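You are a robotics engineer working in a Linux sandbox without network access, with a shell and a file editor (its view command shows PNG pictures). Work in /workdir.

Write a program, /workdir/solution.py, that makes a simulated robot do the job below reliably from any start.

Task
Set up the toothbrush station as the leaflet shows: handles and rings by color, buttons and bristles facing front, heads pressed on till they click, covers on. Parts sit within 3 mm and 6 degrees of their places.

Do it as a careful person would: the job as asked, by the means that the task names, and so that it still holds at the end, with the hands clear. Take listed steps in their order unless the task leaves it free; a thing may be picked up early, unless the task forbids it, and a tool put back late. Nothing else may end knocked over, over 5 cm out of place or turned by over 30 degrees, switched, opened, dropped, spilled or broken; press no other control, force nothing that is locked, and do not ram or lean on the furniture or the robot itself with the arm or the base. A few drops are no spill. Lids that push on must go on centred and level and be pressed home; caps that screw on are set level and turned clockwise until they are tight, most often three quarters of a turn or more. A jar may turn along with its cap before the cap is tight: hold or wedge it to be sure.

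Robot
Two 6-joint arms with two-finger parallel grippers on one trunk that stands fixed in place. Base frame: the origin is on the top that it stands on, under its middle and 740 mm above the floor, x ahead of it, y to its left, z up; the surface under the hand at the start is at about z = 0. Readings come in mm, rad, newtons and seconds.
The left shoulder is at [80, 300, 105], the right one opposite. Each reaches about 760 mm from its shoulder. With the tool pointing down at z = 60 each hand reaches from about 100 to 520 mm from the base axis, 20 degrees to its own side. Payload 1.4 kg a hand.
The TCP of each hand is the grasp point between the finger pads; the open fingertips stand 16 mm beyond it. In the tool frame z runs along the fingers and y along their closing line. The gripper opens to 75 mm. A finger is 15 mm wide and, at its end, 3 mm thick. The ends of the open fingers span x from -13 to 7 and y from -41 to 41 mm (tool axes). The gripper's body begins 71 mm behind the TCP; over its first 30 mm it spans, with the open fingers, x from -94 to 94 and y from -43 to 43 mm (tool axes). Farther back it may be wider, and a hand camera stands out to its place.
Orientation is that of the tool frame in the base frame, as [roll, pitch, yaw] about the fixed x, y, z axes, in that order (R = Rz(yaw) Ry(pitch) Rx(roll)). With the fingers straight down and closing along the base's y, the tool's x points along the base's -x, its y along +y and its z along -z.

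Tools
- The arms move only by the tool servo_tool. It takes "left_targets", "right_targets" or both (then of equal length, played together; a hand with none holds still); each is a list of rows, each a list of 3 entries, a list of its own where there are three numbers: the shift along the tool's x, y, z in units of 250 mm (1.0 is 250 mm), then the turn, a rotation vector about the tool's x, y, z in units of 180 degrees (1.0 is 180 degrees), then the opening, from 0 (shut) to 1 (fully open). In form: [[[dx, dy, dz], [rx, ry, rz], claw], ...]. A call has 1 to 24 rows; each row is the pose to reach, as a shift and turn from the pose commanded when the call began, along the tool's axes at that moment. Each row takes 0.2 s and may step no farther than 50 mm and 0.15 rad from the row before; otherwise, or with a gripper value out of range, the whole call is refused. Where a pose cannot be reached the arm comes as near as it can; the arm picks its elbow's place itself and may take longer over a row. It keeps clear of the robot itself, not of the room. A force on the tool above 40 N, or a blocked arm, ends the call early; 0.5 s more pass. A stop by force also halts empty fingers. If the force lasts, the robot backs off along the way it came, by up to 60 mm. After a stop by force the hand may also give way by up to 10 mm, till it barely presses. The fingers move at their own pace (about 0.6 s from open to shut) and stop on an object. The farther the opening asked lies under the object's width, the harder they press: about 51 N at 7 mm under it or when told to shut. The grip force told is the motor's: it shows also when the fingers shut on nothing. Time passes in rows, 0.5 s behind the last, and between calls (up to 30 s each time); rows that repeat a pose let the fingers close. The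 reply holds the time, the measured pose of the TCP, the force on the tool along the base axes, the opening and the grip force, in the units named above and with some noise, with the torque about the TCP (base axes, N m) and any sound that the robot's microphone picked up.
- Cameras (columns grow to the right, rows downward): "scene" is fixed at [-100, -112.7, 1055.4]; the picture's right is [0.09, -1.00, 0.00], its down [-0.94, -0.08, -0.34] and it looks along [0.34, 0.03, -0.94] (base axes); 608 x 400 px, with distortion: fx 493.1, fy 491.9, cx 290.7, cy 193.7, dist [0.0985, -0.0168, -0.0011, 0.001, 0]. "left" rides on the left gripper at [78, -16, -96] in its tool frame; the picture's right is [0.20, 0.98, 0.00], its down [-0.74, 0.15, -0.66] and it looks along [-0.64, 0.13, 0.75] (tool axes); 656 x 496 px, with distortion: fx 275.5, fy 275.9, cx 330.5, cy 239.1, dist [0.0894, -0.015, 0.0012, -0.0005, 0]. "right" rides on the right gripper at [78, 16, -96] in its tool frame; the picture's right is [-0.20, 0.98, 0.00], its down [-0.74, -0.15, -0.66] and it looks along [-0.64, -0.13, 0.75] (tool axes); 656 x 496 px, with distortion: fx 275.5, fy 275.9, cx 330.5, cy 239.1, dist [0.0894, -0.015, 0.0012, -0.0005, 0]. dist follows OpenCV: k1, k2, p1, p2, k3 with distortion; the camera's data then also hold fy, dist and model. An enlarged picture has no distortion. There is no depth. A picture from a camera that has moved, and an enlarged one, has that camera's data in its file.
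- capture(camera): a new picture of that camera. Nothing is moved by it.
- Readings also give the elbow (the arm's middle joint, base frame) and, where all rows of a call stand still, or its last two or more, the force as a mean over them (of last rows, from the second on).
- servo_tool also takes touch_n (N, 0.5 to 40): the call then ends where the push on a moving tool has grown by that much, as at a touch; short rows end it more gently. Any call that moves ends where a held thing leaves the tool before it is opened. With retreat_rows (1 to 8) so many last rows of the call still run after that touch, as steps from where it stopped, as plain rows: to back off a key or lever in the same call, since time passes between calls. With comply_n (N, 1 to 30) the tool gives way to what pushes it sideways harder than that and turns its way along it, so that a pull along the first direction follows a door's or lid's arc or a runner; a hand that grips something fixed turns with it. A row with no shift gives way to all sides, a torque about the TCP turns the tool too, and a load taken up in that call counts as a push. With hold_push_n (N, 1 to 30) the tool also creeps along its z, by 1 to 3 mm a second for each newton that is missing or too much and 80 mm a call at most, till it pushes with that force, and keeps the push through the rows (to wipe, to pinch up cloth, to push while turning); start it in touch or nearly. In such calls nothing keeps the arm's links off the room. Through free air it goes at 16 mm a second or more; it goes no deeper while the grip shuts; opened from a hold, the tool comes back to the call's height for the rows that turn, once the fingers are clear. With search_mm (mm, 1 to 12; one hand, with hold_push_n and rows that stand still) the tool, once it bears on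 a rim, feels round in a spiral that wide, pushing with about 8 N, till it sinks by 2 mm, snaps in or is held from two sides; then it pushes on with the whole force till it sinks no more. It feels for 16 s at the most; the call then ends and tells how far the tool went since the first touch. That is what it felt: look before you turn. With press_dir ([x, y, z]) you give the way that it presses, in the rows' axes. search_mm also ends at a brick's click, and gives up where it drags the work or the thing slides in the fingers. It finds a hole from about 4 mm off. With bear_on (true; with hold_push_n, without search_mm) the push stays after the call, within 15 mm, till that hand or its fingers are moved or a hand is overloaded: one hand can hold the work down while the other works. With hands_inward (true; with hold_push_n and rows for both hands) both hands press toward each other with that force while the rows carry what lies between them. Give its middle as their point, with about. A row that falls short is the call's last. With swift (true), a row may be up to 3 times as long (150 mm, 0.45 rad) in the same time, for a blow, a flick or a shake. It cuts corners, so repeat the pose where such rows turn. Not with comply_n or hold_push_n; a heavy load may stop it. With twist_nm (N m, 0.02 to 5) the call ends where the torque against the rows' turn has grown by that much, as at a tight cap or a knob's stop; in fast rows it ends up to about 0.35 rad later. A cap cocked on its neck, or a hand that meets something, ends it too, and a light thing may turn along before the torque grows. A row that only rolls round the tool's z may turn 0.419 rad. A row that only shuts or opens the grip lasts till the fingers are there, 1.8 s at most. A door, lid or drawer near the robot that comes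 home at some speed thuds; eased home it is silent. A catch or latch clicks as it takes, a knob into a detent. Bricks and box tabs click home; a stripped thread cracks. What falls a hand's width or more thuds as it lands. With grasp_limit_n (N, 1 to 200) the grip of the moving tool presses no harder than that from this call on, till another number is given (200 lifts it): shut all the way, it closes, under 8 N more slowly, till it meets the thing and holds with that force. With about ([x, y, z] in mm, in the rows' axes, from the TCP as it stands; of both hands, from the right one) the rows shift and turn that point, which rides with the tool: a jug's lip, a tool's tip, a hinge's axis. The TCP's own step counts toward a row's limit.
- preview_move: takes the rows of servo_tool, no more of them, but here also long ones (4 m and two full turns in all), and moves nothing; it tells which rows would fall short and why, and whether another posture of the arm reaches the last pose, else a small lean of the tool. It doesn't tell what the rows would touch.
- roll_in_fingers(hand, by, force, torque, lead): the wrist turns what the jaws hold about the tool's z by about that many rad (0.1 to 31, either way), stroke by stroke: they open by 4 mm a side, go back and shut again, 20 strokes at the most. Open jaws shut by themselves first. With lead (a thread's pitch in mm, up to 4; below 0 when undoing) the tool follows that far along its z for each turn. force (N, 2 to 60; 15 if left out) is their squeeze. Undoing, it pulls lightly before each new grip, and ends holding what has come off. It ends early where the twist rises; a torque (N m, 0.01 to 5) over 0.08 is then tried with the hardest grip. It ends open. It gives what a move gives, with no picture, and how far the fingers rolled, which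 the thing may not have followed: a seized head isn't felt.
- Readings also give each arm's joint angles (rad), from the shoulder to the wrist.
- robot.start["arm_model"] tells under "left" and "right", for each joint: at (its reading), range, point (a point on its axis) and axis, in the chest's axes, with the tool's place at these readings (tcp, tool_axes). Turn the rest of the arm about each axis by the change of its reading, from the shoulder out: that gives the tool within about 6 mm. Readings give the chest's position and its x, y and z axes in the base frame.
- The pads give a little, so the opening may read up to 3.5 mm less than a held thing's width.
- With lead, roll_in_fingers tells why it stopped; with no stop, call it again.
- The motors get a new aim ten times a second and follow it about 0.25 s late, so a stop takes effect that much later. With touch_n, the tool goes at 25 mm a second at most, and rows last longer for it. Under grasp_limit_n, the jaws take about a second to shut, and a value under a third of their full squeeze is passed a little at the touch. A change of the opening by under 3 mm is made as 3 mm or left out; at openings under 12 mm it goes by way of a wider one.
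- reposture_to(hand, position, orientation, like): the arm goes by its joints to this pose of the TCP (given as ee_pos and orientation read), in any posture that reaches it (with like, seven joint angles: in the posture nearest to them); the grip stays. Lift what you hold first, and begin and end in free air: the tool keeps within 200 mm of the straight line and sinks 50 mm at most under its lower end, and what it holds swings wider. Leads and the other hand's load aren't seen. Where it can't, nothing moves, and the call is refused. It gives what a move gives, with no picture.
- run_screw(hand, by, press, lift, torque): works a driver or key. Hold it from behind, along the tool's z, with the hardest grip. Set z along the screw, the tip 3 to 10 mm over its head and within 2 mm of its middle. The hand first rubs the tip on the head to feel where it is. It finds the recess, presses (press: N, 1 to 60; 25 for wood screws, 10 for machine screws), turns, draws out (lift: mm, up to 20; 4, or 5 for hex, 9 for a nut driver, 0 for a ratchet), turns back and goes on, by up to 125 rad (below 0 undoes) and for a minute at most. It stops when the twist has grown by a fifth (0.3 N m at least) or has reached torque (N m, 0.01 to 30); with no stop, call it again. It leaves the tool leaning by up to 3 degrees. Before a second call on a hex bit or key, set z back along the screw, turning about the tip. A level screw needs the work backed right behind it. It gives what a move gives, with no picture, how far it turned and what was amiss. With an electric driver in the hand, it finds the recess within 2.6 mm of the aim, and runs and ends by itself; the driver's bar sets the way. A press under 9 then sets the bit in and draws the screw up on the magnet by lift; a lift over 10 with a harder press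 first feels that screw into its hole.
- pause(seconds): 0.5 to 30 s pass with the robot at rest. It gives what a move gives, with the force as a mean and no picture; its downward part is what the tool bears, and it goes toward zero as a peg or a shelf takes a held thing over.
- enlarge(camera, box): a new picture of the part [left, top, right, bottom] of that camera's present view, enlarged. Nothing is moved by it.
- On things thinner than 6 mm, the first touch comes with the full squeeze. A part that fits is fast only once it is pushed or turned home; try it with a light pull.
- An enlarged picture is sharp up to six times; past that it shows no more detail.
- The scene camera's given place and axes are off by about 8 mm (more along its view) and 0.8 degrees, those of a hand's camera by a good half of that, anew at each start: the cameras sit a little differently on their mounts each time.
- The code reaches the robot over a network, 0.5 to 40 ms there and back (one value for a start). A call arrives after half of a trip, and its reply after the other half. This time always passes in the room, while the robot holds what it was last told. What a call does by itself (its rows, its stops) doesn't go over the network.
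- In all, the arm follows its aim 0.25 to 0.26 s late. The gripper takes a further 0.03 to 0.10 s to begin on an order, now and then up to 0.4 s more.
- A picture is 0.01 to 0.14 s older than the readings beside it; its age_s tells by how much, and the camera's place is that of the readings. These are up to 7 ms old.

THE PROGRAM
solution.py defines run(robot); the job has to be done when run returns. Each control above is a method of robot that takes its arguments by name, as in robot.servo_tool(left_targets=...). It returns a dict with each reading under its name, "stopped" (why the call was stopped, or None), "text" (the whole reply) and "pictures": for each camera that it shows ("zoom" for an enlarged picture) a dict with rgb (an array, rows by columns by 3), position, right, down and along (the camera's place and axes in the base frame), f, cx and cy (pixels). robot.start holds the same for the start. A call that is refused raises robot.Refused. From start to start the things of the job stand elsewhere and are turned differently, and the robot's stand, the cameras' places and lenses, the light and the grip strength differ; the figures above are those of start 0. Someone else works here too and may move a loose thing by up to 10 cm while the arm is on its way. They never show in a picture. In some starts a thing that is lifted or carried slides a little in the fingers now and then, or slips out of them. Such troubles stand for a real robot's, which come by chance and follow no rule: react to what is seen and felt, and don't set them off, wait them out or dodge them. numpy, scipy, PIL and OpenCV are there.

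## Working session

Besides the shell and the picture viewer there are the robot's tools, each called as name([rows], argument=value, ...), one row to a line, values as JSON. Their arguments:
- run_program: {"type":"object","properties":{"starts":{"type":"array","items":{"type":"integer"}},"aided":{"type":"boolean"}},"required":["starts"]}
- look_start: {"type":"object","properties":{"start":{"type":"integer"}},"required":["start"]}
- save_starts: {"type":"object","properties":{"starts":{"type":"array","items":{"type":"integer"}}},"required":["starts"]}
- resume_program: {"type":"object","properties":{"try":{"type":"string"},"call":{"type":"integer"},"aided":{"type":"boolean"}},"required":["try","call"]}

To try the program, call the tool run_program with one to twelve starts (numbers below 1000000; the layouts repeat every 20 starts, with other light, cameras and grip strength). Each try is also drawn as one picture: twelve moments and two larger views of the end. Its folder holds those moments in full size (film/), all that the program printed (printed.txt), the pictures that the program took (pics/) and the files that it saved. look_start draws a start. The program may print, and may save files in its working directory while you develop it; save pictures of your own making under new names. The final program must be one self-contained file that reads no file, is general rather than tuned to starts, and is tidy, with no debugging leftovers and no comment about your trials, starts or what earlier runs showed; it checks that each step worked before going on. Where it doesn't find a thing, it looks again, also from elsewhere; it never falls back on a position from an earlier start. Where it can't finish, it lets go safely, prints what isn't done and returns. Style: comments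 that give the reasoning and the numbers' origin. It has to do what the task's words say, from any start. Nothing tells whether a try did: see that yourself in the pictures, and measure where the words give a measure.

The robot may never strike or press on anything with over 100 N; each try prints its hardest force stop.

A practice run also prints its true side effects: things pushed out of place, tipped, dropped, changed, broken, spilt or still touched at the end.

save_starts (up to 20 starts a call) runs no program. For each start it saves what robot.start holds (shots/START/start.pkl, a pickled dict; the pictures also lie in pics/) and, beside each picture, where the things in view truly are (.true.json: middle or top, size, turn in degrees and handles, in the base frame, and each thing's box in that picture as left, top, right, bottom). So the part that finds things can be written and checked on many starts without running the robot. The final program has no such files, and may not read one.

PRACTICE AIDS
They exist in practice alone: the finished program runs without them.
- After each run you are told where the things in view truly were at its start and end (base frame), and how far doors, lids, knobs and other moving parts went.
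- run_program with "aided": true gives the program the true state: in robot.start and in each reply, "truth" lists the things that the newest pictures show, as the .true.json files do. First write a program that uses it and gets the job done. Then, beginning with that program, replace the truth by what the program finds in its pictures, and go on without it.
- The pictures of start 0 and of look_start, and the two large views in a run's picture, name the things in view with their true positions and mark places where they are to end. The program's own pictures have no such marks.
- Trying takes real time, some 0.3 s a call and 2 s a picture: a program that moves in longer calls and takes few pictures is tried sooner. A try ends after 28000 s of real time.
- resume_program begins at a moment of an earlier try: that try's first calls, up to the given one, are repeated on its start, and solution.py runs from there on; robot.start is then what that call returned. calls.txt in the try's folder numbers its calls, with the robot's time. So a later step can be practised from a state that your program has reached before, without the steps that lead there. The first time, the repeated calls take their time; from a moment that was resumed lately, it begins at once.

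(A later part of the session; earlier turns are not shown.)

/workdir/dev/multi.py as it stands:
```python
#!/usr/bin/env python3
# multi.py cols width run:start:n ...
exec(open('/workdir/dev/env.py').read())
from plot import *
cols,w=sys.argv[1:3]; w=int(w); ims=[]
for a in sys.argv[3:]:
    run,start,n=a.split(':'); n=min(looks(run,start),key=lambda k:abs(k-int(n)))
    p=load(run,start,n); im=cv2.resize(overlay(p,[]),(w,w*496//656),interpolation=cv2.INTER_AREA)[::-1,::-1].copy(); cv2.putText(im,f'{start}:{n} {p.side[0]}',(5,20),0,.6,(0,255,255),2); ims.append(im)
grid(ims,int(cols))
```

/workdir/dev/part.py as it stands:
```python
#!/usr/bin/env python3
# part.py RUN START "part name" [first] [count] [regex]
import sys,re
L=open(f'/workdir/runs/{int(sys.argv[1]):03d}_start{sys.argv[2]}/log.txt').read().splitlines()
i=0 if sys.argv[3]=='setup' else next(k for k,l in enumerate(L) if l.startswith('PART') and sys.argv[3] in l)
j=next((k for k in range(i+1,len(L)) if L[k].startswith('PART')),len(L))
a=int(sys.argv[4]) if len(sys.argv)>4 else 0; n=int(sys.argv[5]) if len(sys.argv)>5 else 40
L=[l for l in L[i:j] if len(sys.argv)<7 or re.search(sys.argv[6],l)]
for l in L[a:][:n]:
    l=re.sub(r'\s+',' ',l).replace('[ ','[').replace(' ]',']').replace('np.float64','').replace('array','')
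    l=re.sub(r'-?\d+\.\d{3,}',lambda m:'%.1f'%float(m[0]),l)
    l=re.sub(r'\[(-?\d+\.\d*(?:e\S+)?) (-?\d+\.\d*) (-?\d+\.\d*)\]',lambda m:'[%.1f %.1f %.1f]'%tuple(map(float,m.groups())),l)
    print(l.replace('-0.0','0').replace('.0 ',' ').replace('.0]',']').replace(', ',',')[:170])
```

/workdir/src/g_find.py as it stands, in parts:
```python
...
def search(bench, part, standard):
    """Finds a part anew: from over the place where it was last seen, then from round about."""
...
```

View /workdir/v/a.png

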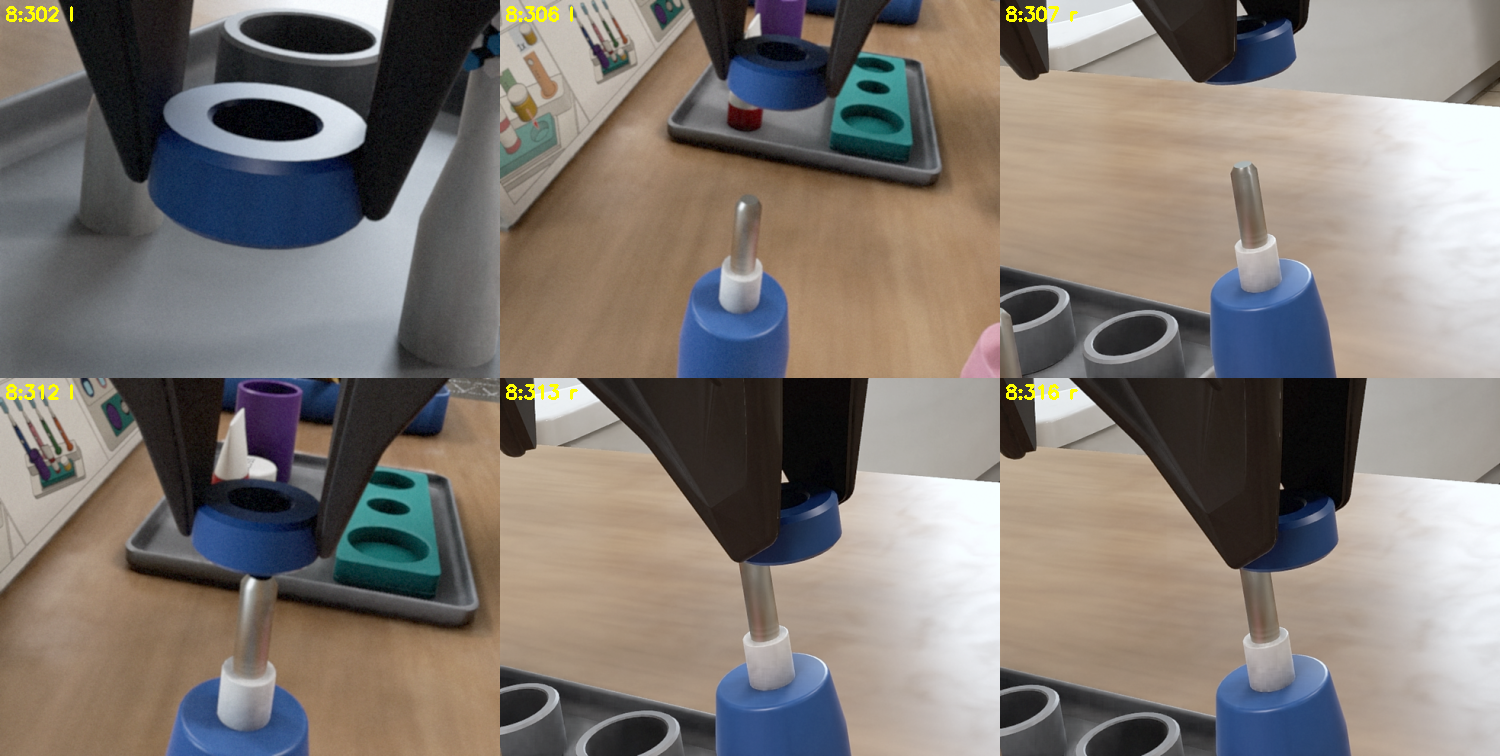

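```bash
cd /workdir; cat > dev/supp.py <<'EOF'
import sys,glob,re,collections,numpy as np
np.set_printoptions(precision=2,suppress=True,linewidth=200)
S=collections.defaultdict(list); first=collections.defaultdict(list)
for d in sorted(glob.glob(f'/workdir/runs/{int(sys.argv[1]):03d}_*'),key=lambda d:int(d.split('start')[1])):
    cur=[];part=None;bad=False; prev=''
    for l in open(d+'/log.txt'):
        if l.startswith('PART'): part=l[5:].strip(); cur=[]; bad=False
        elif 'TROUBLE' in l and 'place' in l: bad=True
        elif l.startswith('  measure'):
            m=re.search(r'(\[\[.*\]\]) (\d+)$',l.strip()); a=np.array(eval(m[1]))
            mv=[np.array(x.split(),float) for x in re.findall(r'\[([^\[\],]*)\]',l.split('moved')[1])]
            if a.shape[1]==2: cur.append(np.r_[a[0],a[1:].max(0),np.linalg.norm(mv[0]),np.linalg.norm(mv[1]),int(d.split('start')[1]),int(m[2]),'watch' in prev])
        elif l.startswith('DONE') and not bad and cur:
            k=[k for k in('cover','head','ring','handle','insert','tumbler','paste','floss') if k in part][0]
            S[k]+=cur[:-1]; S[k+' let go']+=cur[-1:]; first[k]+=[c for c in cur if c[8]]
        prev=l
for k,v in S.items():
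    v=np.array(v); print(f'{k:15s}',len(v),'p3',np.percentile(v[:,:4],3,axis=0),'med',np.median(v[:,:4],axis=0))
for k,v in first.items():
    v=np.array(v); print(k,'first: part moved',np.percentile(v[:,4],[50,90,100]),'station moved',np.percentile(v[:,5],[50,90,100]),'poor',[(int(r[6]),int(r[7]),*r[:4].tolist()) for r in v if r[:4].min()<0.45][:6])
EOF
python3 dev/supp.py 29
```

```text
handle          171 p3 [0.72 0.66 0.84 0.86] med [0.88 0.96 0.92 0.96]
handle let go   44 p3 [0.74 0.75 0.86 0.9 ] med [0.85 0.88 0.92 0.96]
ring            231 p3 [0.8  0.62 0.69 0.66] med [0.95 0.88 0.88 0.92]
ring let go     46 p3 [0.61 0.75 0.64 0.69] med [0.76 0.85 0.86 0.94]
head            158 p3 [0.8  0.73 0.72 0.8 ] med [0.91 0.93 0.85 0.94]
head let go     43 p3 [0.83 0.79 0.79 0.82] med [0.91 0.85 0.98 0.94]
cover           171 p3 [0.83 0.78 0.53 0.33] med [0.97 0.95 0.9  0.87]
cover let go    36 p3 [0.82 0.91 0.88 0.81] med [1.   1.   1.   0.91]
insert          43 p3 [0.89 0.25 0.41 0.89] med [0.93 0.91 0.94 0.93]
insert let go   5 p3 [0.89 0.86 0.93 0.9 ] med [0.94 0.93 0.97 0.96]
paste           11 p3 [0.87 0.51 0.77 0.39] med [0.93 0.66 0.89 0.79]
paste let go    3 p3 [0.82 0.68 0.83 0.72] med [0.9  0.71 0.87 0.84]
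floss           17 p3 [0.64 0.64 0.71 0.72] med [0.84 0.7  0.81 0.92]
floss let go    3 p3 [0.77 0.89 0.8  0.94] med [0.85 0.92 0.84 0.95]
tumbler         12 p3 [0.49 0.56 0.94 0.81] med [0.58 0.76 0.98 0.92]
tumbler let go  2 p3 [0.9  0.74 0.95 0.89] med [0.9  0.76 0.95 0.92]
handle first: part moved [0.97 1.92 3.04] station moved [1.42 3.24 4.2 ] poor []
ring first: part moved [0.39 0.95 1.61] station moved [1.61 3.44 6.16] poor [(8, 577, 0.83, 0.2, 0.3, 0.99), (11, 420, 0.95, 0.36, 0.27, 0.98)]
head first: part moved [0.58 1.59 3.16] station moved [2.22 4.09 5.38] poor []
cover first: part moved [0.54 1.97 4.58] station moved [2.37 4.1  5.7 ] poor [(4, 623, 0.88, 0.44, 0.43, 0.87)]
insert first: part moved [0.37 0.79 0.81] station moved [3.35 4.45 4.87] poor [(4, 852, 0.92, 0.39, 0.48, 0.93)]
paste first: part moved [2.56 3.93 4.27] station moved [1.88 2.56 2.73] poor [(4, 1445, 0.86, 0.55, 0.91, 0.38)]
floss first: part moved [1.85 2.17 2.25] station moved [2.42 2.62 2.67] poor []
tumbler first: part moved [1.57 1.74 1.78] station moved [1.59 2.04 2.15] poor []
```

```bash
cd /workdir; python3 dev/part.py 29 12 "cover of the orange" 0 24; echo; python3 dev/part.py 29 13 "cover of the blue" 0 30 | cut -c1-165 | tail -22
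```

```text
PART cover of the orange brush
 restage left cover of the orange brush 6.2 ((90.0),(6.0)) [325 225.6 4] -120.0
 round 1 of 1 [4.4 0.2 3] [0 0 0] [-0.8 0 0] 0.4 778
 examine cover of the orange brush [240.4 278.5 4.8] -90.7 0.6 moved [-0.3 0 0.5] [0.5 0.1 0.1] 0.99 False 779
 examine cover of the orange brush [240.9 278.4 5] -90.7 0.7 moved [0.5 -0.2 0.2] [0 0 -0.1] 0.98 False 781
 gripped 18.9 [0.5 0.2 0.4] ((-0.5),(6.0)) 38
 examine cover of the orange brush [239.7 278.2 47.5] -90 0.4 moved [-0.1 0.1 0.2] [-0.6 -0.6 0.6] 1 False 785
 round 0 of 0 [0 0 0] [0 0 0] [0 0 0] 0 787
 examine cover of the orange brush [327.7 224.4 50.3] -119.9 0.7 moved [0.3 -0.1 -0.5] [-0.2 -0.1 0.2] 1 False 788
 plan 3.87 ((90.0),(34.0)) ((-93.6),(34.5))
 round 1 of 1 [-1.1 0.5 2.8] [0 0 0] [0.2 -0.1 0] 0.1 795
 examine cover of the orange brush [324.7 226.4 4.6] -118.9 0.5 moved [-1 0.7 0.6] [0.4 -0.2 1.1] 0.99 False 796
 examine cover of the orange brush [325.6 225.9 4.2] -119 0.5 moved [1 -0.5 -0.4] [0.1 0.2 -0.2] 1 False 798
 gripped 19.2 [0.3 0.6 0.6] ((-29.0),(34.1)) 38
 examine cover of the orange brush [324.7 225 46.6] -118.6 1 moved [0.3 -0.6 0.6] [-1.5 0.4 0.5] 0.96 False 803
 post 567 (1.65,([26.79,-116.69,307.98]),((76.0),(56.0)))
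 watch [0.7 -2 -1.6] 0.88 805
 measure [-2.1 -3.6 45.7] [0.5 -0.1 0.5] moved [0 0.2 0.1] [-0.3 -2.1 1.8] [0 0 0] [-0.7 -2.8 2.3] [[0.97,0.99],[0.0,0],[0.82,0],[0.9,0.9]] 807
 measure [0.1 0.5 29.2] [-0.4 0.4 0] moved [-0.2 0 0.3] [0.1 0 0.4] [0 0 0] [-0.1 0 0.5] [[0.98,1],[0.0,0],[0.0,0],[0.89,0.83]] 810
 thread 26.5 [5.3 26.9] [0.4 -0.2 1.9]
 measure [-0.2 1.6 26.8] [2.2 1 -0.1] moved [-0.1 0 0.1] [0.5 -0.7 0.1] [0 0 0] [0.2 -0.1 -0.2] [[1.0,0.96],[0.0,0],[0.0,0],[0.9,0.58]] 813
 thread 26.5 [1.9 26.6] [-1.9 1.9 -0.3]
 measure [-0.1 1.2 27] [1.9 1 0] moved [0 0 0] [0.1 -0.4 -0.4] [0 0 0] [-0.3 -0.3 0] [[0.98,0.95],[0.0,0],[0.0,0],[0.91,0.79]] 816
 thread 26.5 [3.7 27.6] [-0.1 1.4 2.3]

 plan -0.15 ((180.0),(30.0)) ((-2.2),(30.6))
 round 4 of 5 [4.2 3 3] [0.3 0 1.6] [7.8 -1.3 0] 3.4 576
 examine cover of the blue brush [193.5 197.2 6.5] 89.9 0.3 moved [0 0.2 0.4] [0 0.2 1] 0.99 False 577
 examine cover of the blue brush [193 200.5 7.8] 94 0.3 moved [-0.5 3.2 1.4] [-0.1 0 4.1] 0.83 True 579
 gripped 21.8 [0.2 -0.8 0] ((-86.3),(30.0)) 41
 examine cover of the blue brush [193.4 197.2 49.3] 95.2 0.7 moved [1.1 -3.8 -1.5] [0.4 -0.7 1.1] 0.92 True 584
 post 214 ((0.62),([440.56,-18.48,238.31]),((96.5),(56.0)))
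 watch [5.1 -0.8 4.9] 0.9 586
 measure [1.4 3.9 52.7] [0.4 0 -0.2] moved [1.2 -0.2 -1.5] [-0.3 1.7 -4.1] [0 0 0] [4 -2.3 -2.6] [[0.92,0.65],[0.0,0],[0.0,0],[0.26,0.89]] 588
 measure [-1.4 0.6 27.4] [-0.9 0.4 -1.8] moved [-0.3 0 0] [-0.7 -0.5 0.8] [0 0 0] [0.5 -0.9 1.1] [[0.97,0.7],[0.0,0],[0.0,0],[0.31,0.84]] 594
 measure [2.3 -2.5 26.6] [-0.1 0.7 1.8] moved [-0.1 0 0.1] [-0.2 -0.2 0.6] [0 0 0] [0.2 0.6 0.2] [[0.98,0.73],[0.0,0],[0.0,0],[0.29,0.91]] 599
 measure [0.7 0.3 29.6] [-0.9 0.3 -2] moved [0.1 -0.1 -0.3] [-0.1 -0.2 -0.5] [0 0 0] [1.2 -0.8 -0.1] [[0.97,0.8],[0.0,0],[0.0,0],[0.28,0.86]] 604
 thread 26.5 [2.8 27.] [-0.7 0.9 0.4]
 measure [-1.9 -1.6 26.2] [-0.9 2.5 2.2] moved [-0.3 0.2 0.5] [-0.7 -0.5 0.6] [0 0 0] [-0.4 0.9 -0.3] [[0.98,0.76],[0.0,0],[0.0,0],[0.31,0.3]] 607
 thread 26.5 [3.3 26.6] [-1.8 2.2 -1]
 measure [-0.8 -1.5 26.9] [-0.4 3 3.3] moved [-0.2 0.2 0.3] [-0.3 -0.4 -0.4] [0 0 0] [-0.9 1.2 -0.1] [[1.0,0.91],[0.0,0],[0.0,0],[0.31,0.29]] 610
 thread 26.5 [0.5 26.9] [-0.9 0.8 0.5]
 measure [2.8 -1.1 26.2] [1.6 1.2 -0.8] moved [0.1 0 -0.2] [1.2 0.7 0.6] [0 0 0] [-0.2 -0.5 0.2] [[0.98,0.72],[0.0,0],[0.0,0],[0.24,0.92]] 613
 measure [-1.2 0.7 26.7] [-0.2 -0.2 0.7] moved [0 0 0] [-0.5 0.2 0] [0 0 0] [0.2 1 -0.1] [[0.88,0.8],[0.0,0],[0.0,0],[0.26,0.17]] 618
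 measure [0.5 0.7 29.3] [-0.1 -0.1 0.4] moved [0.1 0 -0.2] [0 0.3 -0.5] [0 0 0] [0.6 0.8 -0.3] [[1.0,0.71],[0.0,0],[0.0,0],[0.28,0.19]] 622
 measure [-0.6 -0.3 29.9] [0.1 -0.1 0.4] moved [0 0 0] [0.1 0.2 -0.1] [0 0 0] [0.1 0 0.2] [[1.0,0.77],[0.0,0],[0.0,0],[0.23,0.2]] 626
 thread 26.5 [1.8 26.3] [-0.2 1.4 0.2]
```

```bash
cd /workdir; python3 dev/part.py 29 12 "cover of the orange" 24 14 | cut -c1-165; python3 dev/multi.py 4 400 29:12:810 29:12:811 29:12:813 29:12:814 29:12:816 29:12:817 29:13:594 29:13:595
```

```text
 measure [-0.2 1.3 27.2] [3 1.7 -0.1] moved [-0.1 0 0.1] [-0.4 -0.5 0.3] [0 0 0] [-1 0 0.3] [[0.98,1],[0.0,0],[0.0,0],[0.9,0.81]] 819
 measure [-2 -2.5 29.2] [0.6 -0.9 -1.7] moved [0 0 -0.1] [0.3 -0.4 0.6] [0 0 0] [-0.1 0.3 0.2] [[0.98,1],[0.0,0],[0.0,0],[0.41,0.11]] 824
 measure [1.5 -1.7 28.8] [0.2 0 -0.3] moved [0 0 -0.1] [0.6 -0.3 -0.5] [0 0 0] [0.6 0.2 0.8] [[1.0,0.98],[0.0,0],[0.0,0],[0.49,0.09]] 829
 measure [-0.3 -0.4 29.8] [0.1 0.2 1.2] moved [-0.1 0 -0.2] [-0.1 -0.3 -0.7] [0 0 0] [-0.4 0.3 0.6] [[1.0,1],[0.0,0],[0.0,0],[0.57,0.11]] 834
 thread 26.5 [10.1 28.1] [0.4 -0.9 2.9]
 measure [-1.6 11.1 27.7] [2.7 0.8 1] moved [-0.3 0.1 0.4] [0.1 1 0.4] [0 0 0] [1 -0.5 0] [[1.0,0.98],[0.0,0],[0.0,0],[0.92,0.85]] 837
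 measure [-2 -1 29.3] [0.2 -1.4 -2.3] moved [0.3 -0.1 0] [0.8 -0.3 0.7] [0 0 0] [-1.7 0.3 -0.8] [[0.98,0.91],[0.0,0],[0.0,0],[0.41,0.09]] 841
 measure [1.4 1.1 32] [-0.6 0 0.6] moved [0.1 0 -0.2] [0.7 -0.1 -1.2] [0 0 0] [0.5 0.1 0.8] [[0.98,0.98],[0.0,0],[0.0,0],[0.46,0.1]] 846
 measure [-0.1 -0.6 30.6] [-1.1 0.8 1.2] moved [0 0 -0.1] [-0.3 -0.3 -0.3] [0 0 0] [-0.1 0.4 0.5] [[0.97,0.95],[0.0,0],[0.0,0],[0.56,0.11]] 851
 thread 26.5 [5.7 27.8] [0.4 0.3 1.3]
 measure [-0.8 7.7 29] [1 2.2 1.5] moved [0.1 -0.1 -0.5] [-0.8 0.6 -0.8] [0 0 0] [0.1 0.1 0.6] [[0.98,0.98],[0.0,0],[0.0,0],[0.91,0.17]] 854
 measure [-2.6 -2 27.1] [1.4 -1.2 -2.9] moved [0 0 0.1] [1 -0.3 1.3] [0 0 0.1] [-0.8 0.1 0] [[0.95,0.98],[0.0,0],[0.0,0],[0.56,0.08]] 859
 measure [0 3.1 37.5] [1.1 0.5 1.5] moved [0.1 0 -0.1] [0.3 0.1 -1.2] [0 0 0] [-0.1 0.1 0.2] [[0.98,1],[0.0,0],[0.0,0],[0.39,0.08]] 865
 measure [-0.8 -2.2 29.8] [0.5 -0.9 0.5] moved [0 0 -0.2] [0.1 -0.3 -1.1] [0 0 0] [-0.1 -0.2 0.4] [[1.0,0.97],[0.0,0],[0.0,0],[0.41,0.13]] 869
```

View /workdir/v/a.png

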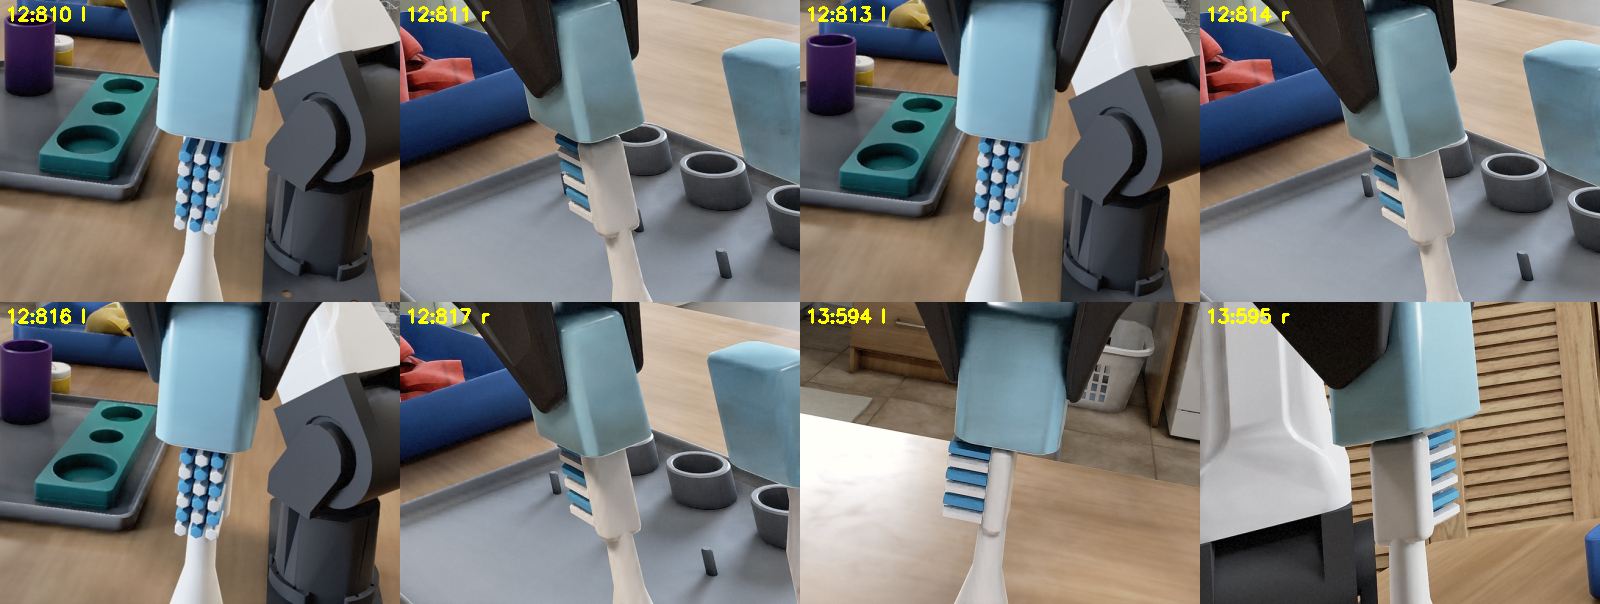

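```bash
cd /workdir; cat > dev/thr.py <<'EOF'
import sys,glob,re,collections,numpy as np
np.set_printoptions(precision=1,suppress=True,linewidth=200)
S=collections.defaultdict(list)
for d in sorted(glob.glob(f'/workdir/runs/{int(sys.argv[1]):03d}_*'),key=lambda d:int(d.split('start')[1])):
    for l in open(d+'/log.txt'):
        if l.startswith('PART'): part=l[5:].strip(); seen=set()
        elif l.startswith('  measure'): off=np.array(re.search(r'\[(.*?)\]',l)[1].split(),float); n=l.split()[-1]
        elif l.startswith('  thread'):
            e=float(l.split()[1]); r=np.array(re.search(r'\[(.*?)\]',l)[1].split(),float)
            if e not in seen:
                seen.add(e); k=[k for k in('cover','head','ring','handle','insert','tumbler','paste','floss') if k in part][0]
                S[k,e].append((r[1]<e-3,r[0],r[1]-e,off,d.split('start')[1],n))
for k,v in S.items():
    ok=[x for x in v if x[0]]
    print(k,len(ok),'/',len(v),'wander',np.percentile([x[1] for x in ok],[50,90,100]),'| fails:',' '.join(f'{x[4]}#{x[5]}{x[3][:2]}>{x[1]},{x[2]:.1f}' for x in v if not x[0]))
EOF
python3 dev/thr.py 29; python3 dev/thr.py 28 | cut -c1-330;  python3 dev/part.py 29 4 "tumbler" 0 22 | cut -c1-165
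```

```text
('handle', 24.0) 39 / 48 wander [0.6 0.9 1.1] | fails: 1#246[ 0.4 -0.5]>0.6,-1.7 2#339[-0.4  0.2]>0.9,-1.5 4#205[-0.2  0.5]>0.7,-1.7 8#208[0.1 0.4]>1.0,-1.8 10#275[-0.7 15.5]>20.6,21.9 11#150[-0.3  0. ]>0.3,-1.8 12#165[-0.7 -0.2]>1.2,-1.4 12#205[ 0.3 -0.1]>2.0,-1.0 12#240[0.3 0.2]>2.6,-0.9
('ring', 27.3) 42 / 48 wander [0.7 1.6 3. ] | fails: 2#421[0.3 0.7]>0.4,-2.0 2#467[ 0.5 -0.4]>0.5,2.1 7#245[-0.4  0.7]>0.7,-3.0 8#312[-1.4 -0.3]>0.2,-3.0 8#582[0.1 0.9]>1.3,-2.4 11#426[-1.1  0.4]>1.2,-0.6
('ring', 9.1) 41 / 48 wander [0.5 1.1 3.1] | fails: 1#333[ 0.3 -0. ]>0.3,-0.3 2#431[-0.4  0.1]>0.6,-0.6 3#322[0.2 0.2]>0.4,-0.4 7#369[-0.5  0.5]>1.1,-0.6 8#334[-0.3  1.2]>6.2,13.1 8#748[-1.9  9.3]>11.1,18.3 11#566[0.  0.3]>0.2,-0.2
('head', 18.2) 38 / 44 wander [0.9 2.5 3.7] | fails: 2#564[-0.7 -0.5]>2.6,0.1 4#589[ 0.5 -0.1]>0.5,-1.9 5#707[-0.1  0.8]>2.1,0.1 11#649[0.1 0. ]>0.1,-0.9 11#736[-1.5  4. ]>9.2,12.2 12#528[-0.2 -0.1]>0.5,-3.0
('cover', 26.5) 32 / 38 wander [0.6 1.7 4.4] | fails: 1#790[-0.   0.6]>8.2,1.3 3#581[-0.3  0.7]>1.2,-2.7 4#700[0.1 0.6]>3.2,0.6 12#649[ 0.3 -0.3]>1.2,0.0 12#810[0.1 0.5]>5.3,0.4 13#604[0.7 0.3]>2.8,0.5
('insert', 5.0) 3 / 5 wander [0.6 0.7 0.7] | fails: 4#865[-0.8  1.3]>1.7,-0.7 10#1014[0.3 0.3]>0.8,-1.7
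('tumbler', 11.5) 4 / 5 wander [0.9 1.  1.1] | fails: 4#945[0.5 0.2]>3.2,-0.6
('paste', 11.5) 4 / 4 wander [0.8 0.9 0.9] | fails: 
('floss', 11.5) 1 / 3 wander [0.7 0.7 0.7] | fails: 1#1030[0.7 0.3]>5.6,0.4 10#1331[-0.3 -0.2]>4.3,0.0
('handle', 24.0) 37 / 44 wander [0.7 2.1 2.8] | fails: 1#119[0.1 0.8]>0.3,-1.9 2#117[-2.7  3.6]>2.0,0.1 2#201[-0.3  0.7]>0.8,-2.6 2#245[ 0.1 -0.3]>1.2,-0.9 4#103[-0.8  0.7]>2.8,-0.5 5#275[-1.   1.4]>3.4,-1.0 7#138[ 0.4 -0.1]>2.9,-1.3
('ring', 27.3) 34 / 34 wander [0.9 2.1 3.6] | fails: 
('ring', 9.1) 20 / 34 wander [0.8 2.1 2.6] | fails: 2#326[0.5 0.6]>1.4,-3.0 3#292[-0.2  0.6]>0.7,-2.9 4#270[-0.5  0.2]>4.2,0.2 5#342[-1.3  1.1]>2.3,-0.3 5#609[-1.2  1.7]>2.3,-0.4 5#1015[-1.2  1.4]>0.5,-1.0 6#295[-1.9  1.4]>1.0,-0.8 6#440[-0.8  1.7]>0.6,-0.9 9#251[ 0.3 -0.3]>0.2,-1.6 10#295[-1.4  1.8]>1.1,0.2 10#656[-0.6  1.3]>0.
('head', 18.2) 22 / 27 wander [0.6 1.5 2. ] | fails: 3#420[0.3 0.1]>7.7,0.2 7#417[ 0.4 -0.1]>1.4,-2.9 10#1241[-1.1  1.7]>3.9,0.4 10#1589[-0.4  1.4]>5.3,-0.1 11#551[ 0.6 -0.4]>0.8,-1.7
('cover', 26.5) 19 / 21 wander [0.9 2.4 2.5] | fails: 7#682[0.2 0.4]>1.1,-0.8 10#1872[-0.3  1.1]>1.2,0.0
('insert', 5.0) 2 / 5 wander [0.7 1.1 1.2] | fails: 1#690[0.4 0.4]>0.6,-0.8 9#786[0.5 0.2]>0.3,-0.7 11#903[ 0.6 -0.1]>4.3,-0.8
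('tumbler', 11.5) 3 / 5 wander [0.4 1.  1.2] | fails: 3#857[-0.7  0.5]>4.1,-0.4 11#984[-0.  -0.3]>2.1,-0.1
('paste', 11.5) 2 / 5 wander [0.6 0.8 0.8] | fails: 3#1794[-0.5 -0.2]>7.0,1.2 7#865[-0.1  0.6]>3.5,-1.4 11#1614[-0.1 -0. ]>3.9,1.0
('floss', 11.5) 4 / 5 wander [0.7 1.2 1.2] | fails: 11#1751[ 0.7 -0.9]>0.4,0.5
PART tumbler
 restage right tumbler 7.8 ((90.0),(34.0)) [303 135.9 4] -30.0
 round 1 of 1 [-5 -1.3 0.4] [0.2 -0.4 0] [0 0 0] 0.4 908
 examine tumbler [313.8 -527.3 5.6] -139 0.4 moved [-0.3 0 0.1] [-0.2 0 -3.6] 0.97 False 909
 examine tumbler [313.5 -527.9 4.9] -139.5 0.7 moved [-0.2 -0.6 -0.8] [0.3 0.6 -0.4] 0.88 False 911
 gripped 47.5 [-0.5 0.4 0] ((-49.4),(33.8)) 65.8
 examine tumbler [311.7 -526.1 46.9] -139.3 1.9 moved [-2 1.6 1.7] [0.8 0.8 0.2] 0.91 True 917
 round 0 of 0 [0 0 0] [0 0 0] [0 0 0] 0 920
 examine tumbler [300 136.9 49.8] -29.9 0.8 moved [-0.8 -0.5 -1.5] [-0.5 0.7 0] 0.88 False 921
 plan 3.84 ((90.0),(38.0)) ((-91.8),(38.2))
 round 6 of 6 [-2.1 -2.2 2.1] [0 -0.1 -0.2] [1.3 -0.9 0] 0.7 930
 examine tumbler [304.9 139.8 5] -112.5 0.5 moved [-1.5 1.5 1.2] [0.5 -0.3 7.7] 0.93 False 931
 examine tumbler [303.9 139 4.5] -112.8 0.8 moved [-0.9 -0.8 -0.5] [0 0.7 -0.2] 0.82 False 933
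 gripped 46.8 [-0.9 0 2] ((-22.4),(38.1)) 65.8
 examine tumbler [301.9 141 48.1] -112.9 1.3 moved [-1.5 1.1 0.7] [0.6 -0.2 0] 0.92 False 937
 post 98 None
 measure [-1.1 -1.4 32] [-0.2 -0.2 0.2] moved [0.4 0.2 -0.2] [-0.1 0.3 -0.5] [0 0 0] [[0.84],[0.9]] 940
 measure [0.5 0.2 13] [0.2 -0.3 -0.2] moved [-0.1 -0.1 -0.3] [0.3 0.6 0.8] [0 0 0] [[0.77],[0.96]] 945
 thread 11.5 [3.2 10.9] [-2.7 1.3 -0.5]
 measure [-1.5 2.6 11.5] [0.5 -0.1 -0.3] moved [0 -0.1 -0.3] [0.5 0.4 -0.3] [0 0 0] [[0.77],[0.95]] 947
 thread 11.5 [3.4 11.4] [-0.2 0.6 1.1]
 measure [-1.4 2.6 11.5] [0.5 0 -0.3] moved [0 0 -0.2] [-0.2 -0.1 0] [0 0 0] [[0.81],[0.98]] 949
```

```bash
cd /workdir; cat > dev/rest.py <<'EOF'
import sys,glob,re,collections,numpy as np
np.set_printoptions(precision=2,suppress=True,linewidth=200)
S=collections.defaultdict(list); N=collections.defaultdict(lambda:[0,0]); W=collections.defaultdict(list)
for run in sys.argv[1:]:
  for d in sorted(glob.glob(f'/workdir/runs/{int(run):03d}_*')):
    for l in open(d+'/log.txt'):
        if l.startswith('PART'): part=l[5:].strip(); k=next((k for k in('cover','head','ring','handle','insert','tumbler','paste','floss') if k in part),0); ms=[]; run_=0; since=9
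        elif l.startswith('  measure'):
            off=np.array(re.search(r'\[(.*?)\]',l)[1].split(),float); ms.append(off); since+=1; sh=np.array(eval(re.search(r'(\[\[.*\]\])',l)[1])); good=min(sh[0].min(),sh[1:].max(0).min())>0.5
        elif l.startswith('  thread'):
            e=float(l.split()[1]); r=np.array(re.search(r'\[(.*?)\]',l)[1].split(),float)
            fresh=off[2]>e+1.3
            if good: N[k,e,'fresh' if fresh else 'touch'][int(r[1]<e-3)]+=1
            if fresh and good: W[k,e].append((*off[:2],r[1]<e-3))
        elif l.startswith('DONE') and ms: S[k].append(ms[-1])
for k,v in S.items(): print(k,len(v),'rest',*np.percentile(v,[3,50,97],axis=0).T)
print({k:v for k,v in sorted(N.items())})
for k,v in W.items():
    v=np.array(v); print(k,*[f"y{lo}:{int(v[(v[:,1]>=lo)&(v[:,1]<hi),2].sum())}/{((v[:,1]>=lo)&(v[:,1]<hi)).sum()}" for lo,hi in zip((-9,-.6,-.2,.2,.6),(-.6,-.2,.2,.6,9))],'  ',*[f"x{lo}:{int(v[(v[:,0]>=lo)&(v[:,0]<hi),2].sum())}/{((v[:,0]>=lo)&(v[:,0]<hi)).sum()}" for lo,hi in zip((-9,-.6,-.2,.2,.6),(-.6,-.2,.2,.6,9))])
EOF
python3 dev/rest.py 28 29
```

```text
handle 92 rest [-0.8   0.09  0.78] [-1.76 -0.71  0.43] [-1.06 -0.66 -0.12]
ring 73 rest [-0.73  0.05  0.64] [-0.74 -0.34  0.63] [-0.28 -0.16  0.07]
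head 70 rest [-1.12  0.11  0.62] [-1.21 -0.04  0.93] [-1.64 -0.06  0.52]
cover 58 rest [-1.15 -0.01  1.27] [-0.82  0.14  0.96] [0.45 0.86 1.29]
insert 10 rest [-0.14  0.39  0.94] [-0.9  -0.18  0.43] [-1.26 -0.83 -0.16]
tumbler 8 rest [-0.32  0.29  0.79] [-1.63 -0.43  1.65] [-0.87 -0.45 -0.15]
paste 8 rest [-0.22  0.76  1.2 ] [-1.21 -0.8   0.2 ] [-1.43 -0.87 -0.19]
floss 8 rest [-0.42  0.76  1.18] [-0.37  0.57  1.14] [0.15 0.38 0.5 ]
{('cover', 26.5, 'fresh'): [12, 48], ('cover', 26.5, 'touch'): [19, 8], ('floss', 11.5, 'fresh'): [4, 8], ('floss', 11.5, 'touch'): [4, 0], ('handle', 24.0, 'fresh'): [22, 87], ('handle', 24.0, 'touch'): [19, 17], ('head', 18.2, 'fresh'): [16, 51], ('head', 18.2, 'touch'): [26, 17], ('insert', 5.0, 'fresh'): [5, 10], ('insert', 5.0, 'touch'): [8, 0], ('paste', 11.5, 'fresh'): [65, 8], ('paste', 11.5, 'touch'): [16, 0], ('ring', 9.1, 'fresh'): [53, 67], ('ring', 9.1, 'touch'): [79, 7], ('ring', 27.3, 'fresh'): [2, 63], ('ring', 27.3, 'touch'): [2, 17], ('tumbler', 11.5, 'fresh'): [129, 12], ('tumbler', 11.5, 'touch'): [192, 0]}
('handle', 24.0) y-9:6/6 y-0.6:18/19 y-0.2:28/34 y0.2:18/21 y0.6:17/25    x-9:14/24 x-0.6:29/34 x-0.2:27/30 x0.2:14/18 x0.6:3/3
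('ring', 9.1) y-9:1/1 y-0.6:20/22 y-0.2:24/29 y0.2:19/26 y0.6:3/40    x-9:3/40 x-0.6:15/21 x-0.2:28/31 x0.2:20/27 x0.6:1/1
('ring', 27.3) y-9:9/9 y-0.6:8/10 y-0.2:12/12 y0.2:13/13 y0.6:21/21    x-9:14/14 x-0.6:14/14 x-0.2:21/21 x0.2:7/9 x0.6:7/7
('head', 18.2) y-9:1/1 y-0.6:12/13 y-0.2:16/20 y0.2:15/15 y0.6:7/18    x-9:2/11 x-0.6:16/17 x-0.2:18/20 x0.2:12/16 x0.6:3/3
('cover', 26.5) y-9:6/6 y-0.6:13/15 y-0.2:16/16 y0.2:9/12 y0.6:4/11    x-9:3/7 x-0.6:13/15 x-0.2:13/16 x0.2:16/19 x0.6:3/3
('insert', 5.0) y-9:1/1 y-0.6:2/2 y-0.2:4/5 y0.2:3/7 y0.6:0/0    x-9:0/1 x-0.6:9/9 x-0.2:1/2 x0.2:0/3 x0.6:0/0
('tumbler', 11.5) y-9:3/15 y-0.6:2/32 y-0.2:4/40 y0.2:3/34 y0.6:0/20    x-9:1/37 x-0.6:7/37 x-0.2:2/30 x0.2:1/21 x0.6:1/16
('floss', 11.5) y-9:0/1 y-0.6:4/6 y-0.2:2/2 y0.2:2/3 y0.6:0/0    x-9:1/1 x-0.6:2/3 x-0.2:3/3 x0.2:1/1 x0.6:1/4
('paste', 11.5) y-9:2/4 y-0.6:1/12 y-0.2:2/15 y0.2:2/24 y0.6:1/18    x-9:0/19 x-0.6:2/30 x-0.2:4/18 x0.2:1/5 x0.6:1/1
```

```bash
cd /workdir; python3 dev/part.py 29 3 "cover of the orange" 0 14 | cut -c1-200; echo; python3 dev/part.py 29 6 "drip" 0 14| cut -c1-165; echo; python3 dev/part.py 29 1 "head of the pink" 0 14| cut -c1-165; grep -B4 "station can't" runs/029_start1/log.txt runs/029_start10/log.txt -h | cut -c1-170 | head -16
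```

```text
PART cover of the orange brush
 TROUBLE the cover of the orange brush can't be gripped where it stands 684
 round 0 of 0 [0 0 0] [0 0 0] [0 0 0] 0 686
 scan cover of the orange brush [230.99 294.46] 1 (([236.96,294.29,1.97]),-25) 687
 plan 2.41 ((90.0),(42.0)) ((-89.2),(41.9))
 round 1 of 1 [0.2 -1.7 -0.7] [0 -0.1 0.1] [0 0.3 0] 0.1 689
 examine cover of the orange brush [236.5 294.8 1.9] -25.3 0.7 moved [-0.4 0.1 -0.1] [0.2 0.6 0] 1 False 690
 STOP call 691 left stopped in row 4 (left hand): the force on the tool passed its limit at 40 N (the readings are from after the stop); the commanded pose is now the mea
 examine cover of the orange brush [241.5 297.2 2] -24.1 0.8 moved [5 2.4 0.1] [-0.1 0.1 1.2] 0.24 True 692
 TROUBLE the cover of the orange brush isn't where it was 693
 round 0 of 0 [0 0 0] [0 0 0] [0 0 0] 0 695
 scan cover of the orange brush [240.48 296.84] 0.99 (([247.12,297.22,0.98]),-15) 696
 TROUBLE the cover of the orange brush can't be gripped where it stands 696
 round 0 of 0 [0 0 0] [0 0 0] [0 0 0] 0 698

PART drip insert
 restage right drip insert 4 ((90.0),(14.0)) [391 -75.8 0] -150.0
 round 4 of 4 [-2.7 -1.6 1.6] [0.3 0 0.1] [0 0 0] 0.8 701
 examine drip insert [234.5 -400.7 4.8] -91.5 0.4 moved [0.3 0.3 0.3] [-0.3 0 -0.3] 0.96 False 702
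 examine drip insert [234.3 -400.7 4.5] -91.6 0.5 moved [-0.2 0.1 -0.3] [0 0.1 -0.1] 0.94 False 704
 gripped 20.4 [-0.3 -0.2 -0.3] ((-1.5),(14.3)) 35.6
 examine drip insert [233.1 -399.9 44] -91.9 0.5 moved [0.7 -0.1 -0.4] [0 0 -0.1] 0.95 False 708
 TROUBLE the right arm finds no clear way 708
 TROUBLE the drip insert slipped out of the fingers 709
 round 3 of 3 [0.7 -0.8 1.2] [0.2 -0.1 0] [0 0 0] 0.4 711
 scan drip insert [244.77 -398.17] 0.96 (([245.72,-399.64,4.]),-94) 712
 restage right drip insert 4.3 ((90.0),(14.0)) [413 -31.9 0] -120.0
 round 4 of 4 [-2.2 -1.4 1.6] [0.3 -0.1 0] [0 0 0] 0.4 714
 examine drip insert [245.3 -399.6 4.3] -94.1 0.3 moved [0 0.2 0.3] [-0.1 -0.1 -0.1] 0.96 False 715

PART head of the pink brush
 plan 3.5 ((90.0),(34.0)) ((-94.1),(33.7))
 round 3 of 3 [0.7 -0.7 1.5] [-0.3 -0.1 0.1] [-0.1 0.1 0] 0.5 474
 examine head of the pink brush [356.9 216.3 3.4] -57.9 1.3 moved [-0.1 0.3 -0.5] [0.4 1.2 31.9] 0.6 True 475
 TROUBLE the head of the pink brush isn't where it was 475
 round 2 of 2 [3 -0.5 0.8] [0 -0.1 0] [-0.6 0.1 0] 0.5 477
 scan head of the pink brush [362.83 213.31] 0.6 (([356.34,215.89,5.41]),-74) 478
 round 3 of 3 [1.5 -1 1] [0 -0.2 0.1] [-0.3 0.2 0] 0.3 480
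 scan head of the pink brush [358.41 211.93] 0.87 (([357.23,215.6 ,3.07]),-92) 481
 plan 3.42 ((90.0),(34.0)) ((-94.1),(33.7))
 round 3 of 3 [0.3 -1 0.9] [-0.3 0 0] [-0.1 0.2 0] 0.4 483
 examine head of the pink brush [355.7 155.8 2.6] -76.1 0.3 moved [0.5 0.2 -0.8] [0 0.1 14.3] 0.55 True 484
 TROUBLE the head of the pink brush isn't where it was 484
 round 2 of 2 [1.2 -0.2 0.6] [-0.1 -0.1 0] [-0.2 0 0] 0.2 486
  gripped 19.1 [0.51 0.45 0.96] (np.float64(0.016403788414970793), np.float64(37.97194700444983)) 38
  examine cover of the pink brush [239.02  99.    47.48] -90.2 0.1 moved [-0.19  0.58 -0.23] [-0.11 -0.06  0.21] 1.0 False 635
  post 441 (2.0, array([ 157.42, -160.22,  308.35]), (np.float64(39.52507242151974), np.float64(56.0)))
  watch [ 2.1   5.74 11.13] 0.17 637
  TROUBLE the station can't be found 647
--
  gripped 36.7 [-1.2   0.24  1.72] (np.float64(-118.81165316910275), np.float64(33.77917452374719)) 56.5
  examine toothpaste [240.89 119.39  46.13] 151.2 1.1 moved [-0.79 -0.08  0.14] [-0.01  0.38  0.05] 0.92 False 1169
  post 108 (np.float64(1.63), array([ 152.45, -142.51,   97.93]), (np.float64(22.77188033985662), np.float64(56.00000000000001)))
  watch [-7.56 -2.19  3.05] 0.42 1171
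  TROUBLE the station can't be found 1181
--
  gripped 37.1 [-0.01  0.07  0.29] (np.float64(-91.014599922206), np.float64(33.97447262695054)) 56.5
  examine toothpaste [328.48 204.85  45.39] 179.0 0.7 moved [-1.23 -0.39 -0.23] [ 0.2   0.69 -0.24] 0.93 False 1200
  post 121 (np.float64(1.63), array([ 152.63, -142.57,   97.93]), (np.float64(22.838588753429335), np.float64(56.0)))
  watch [-5.03 -1.72  2.73] 0.43 1202
```

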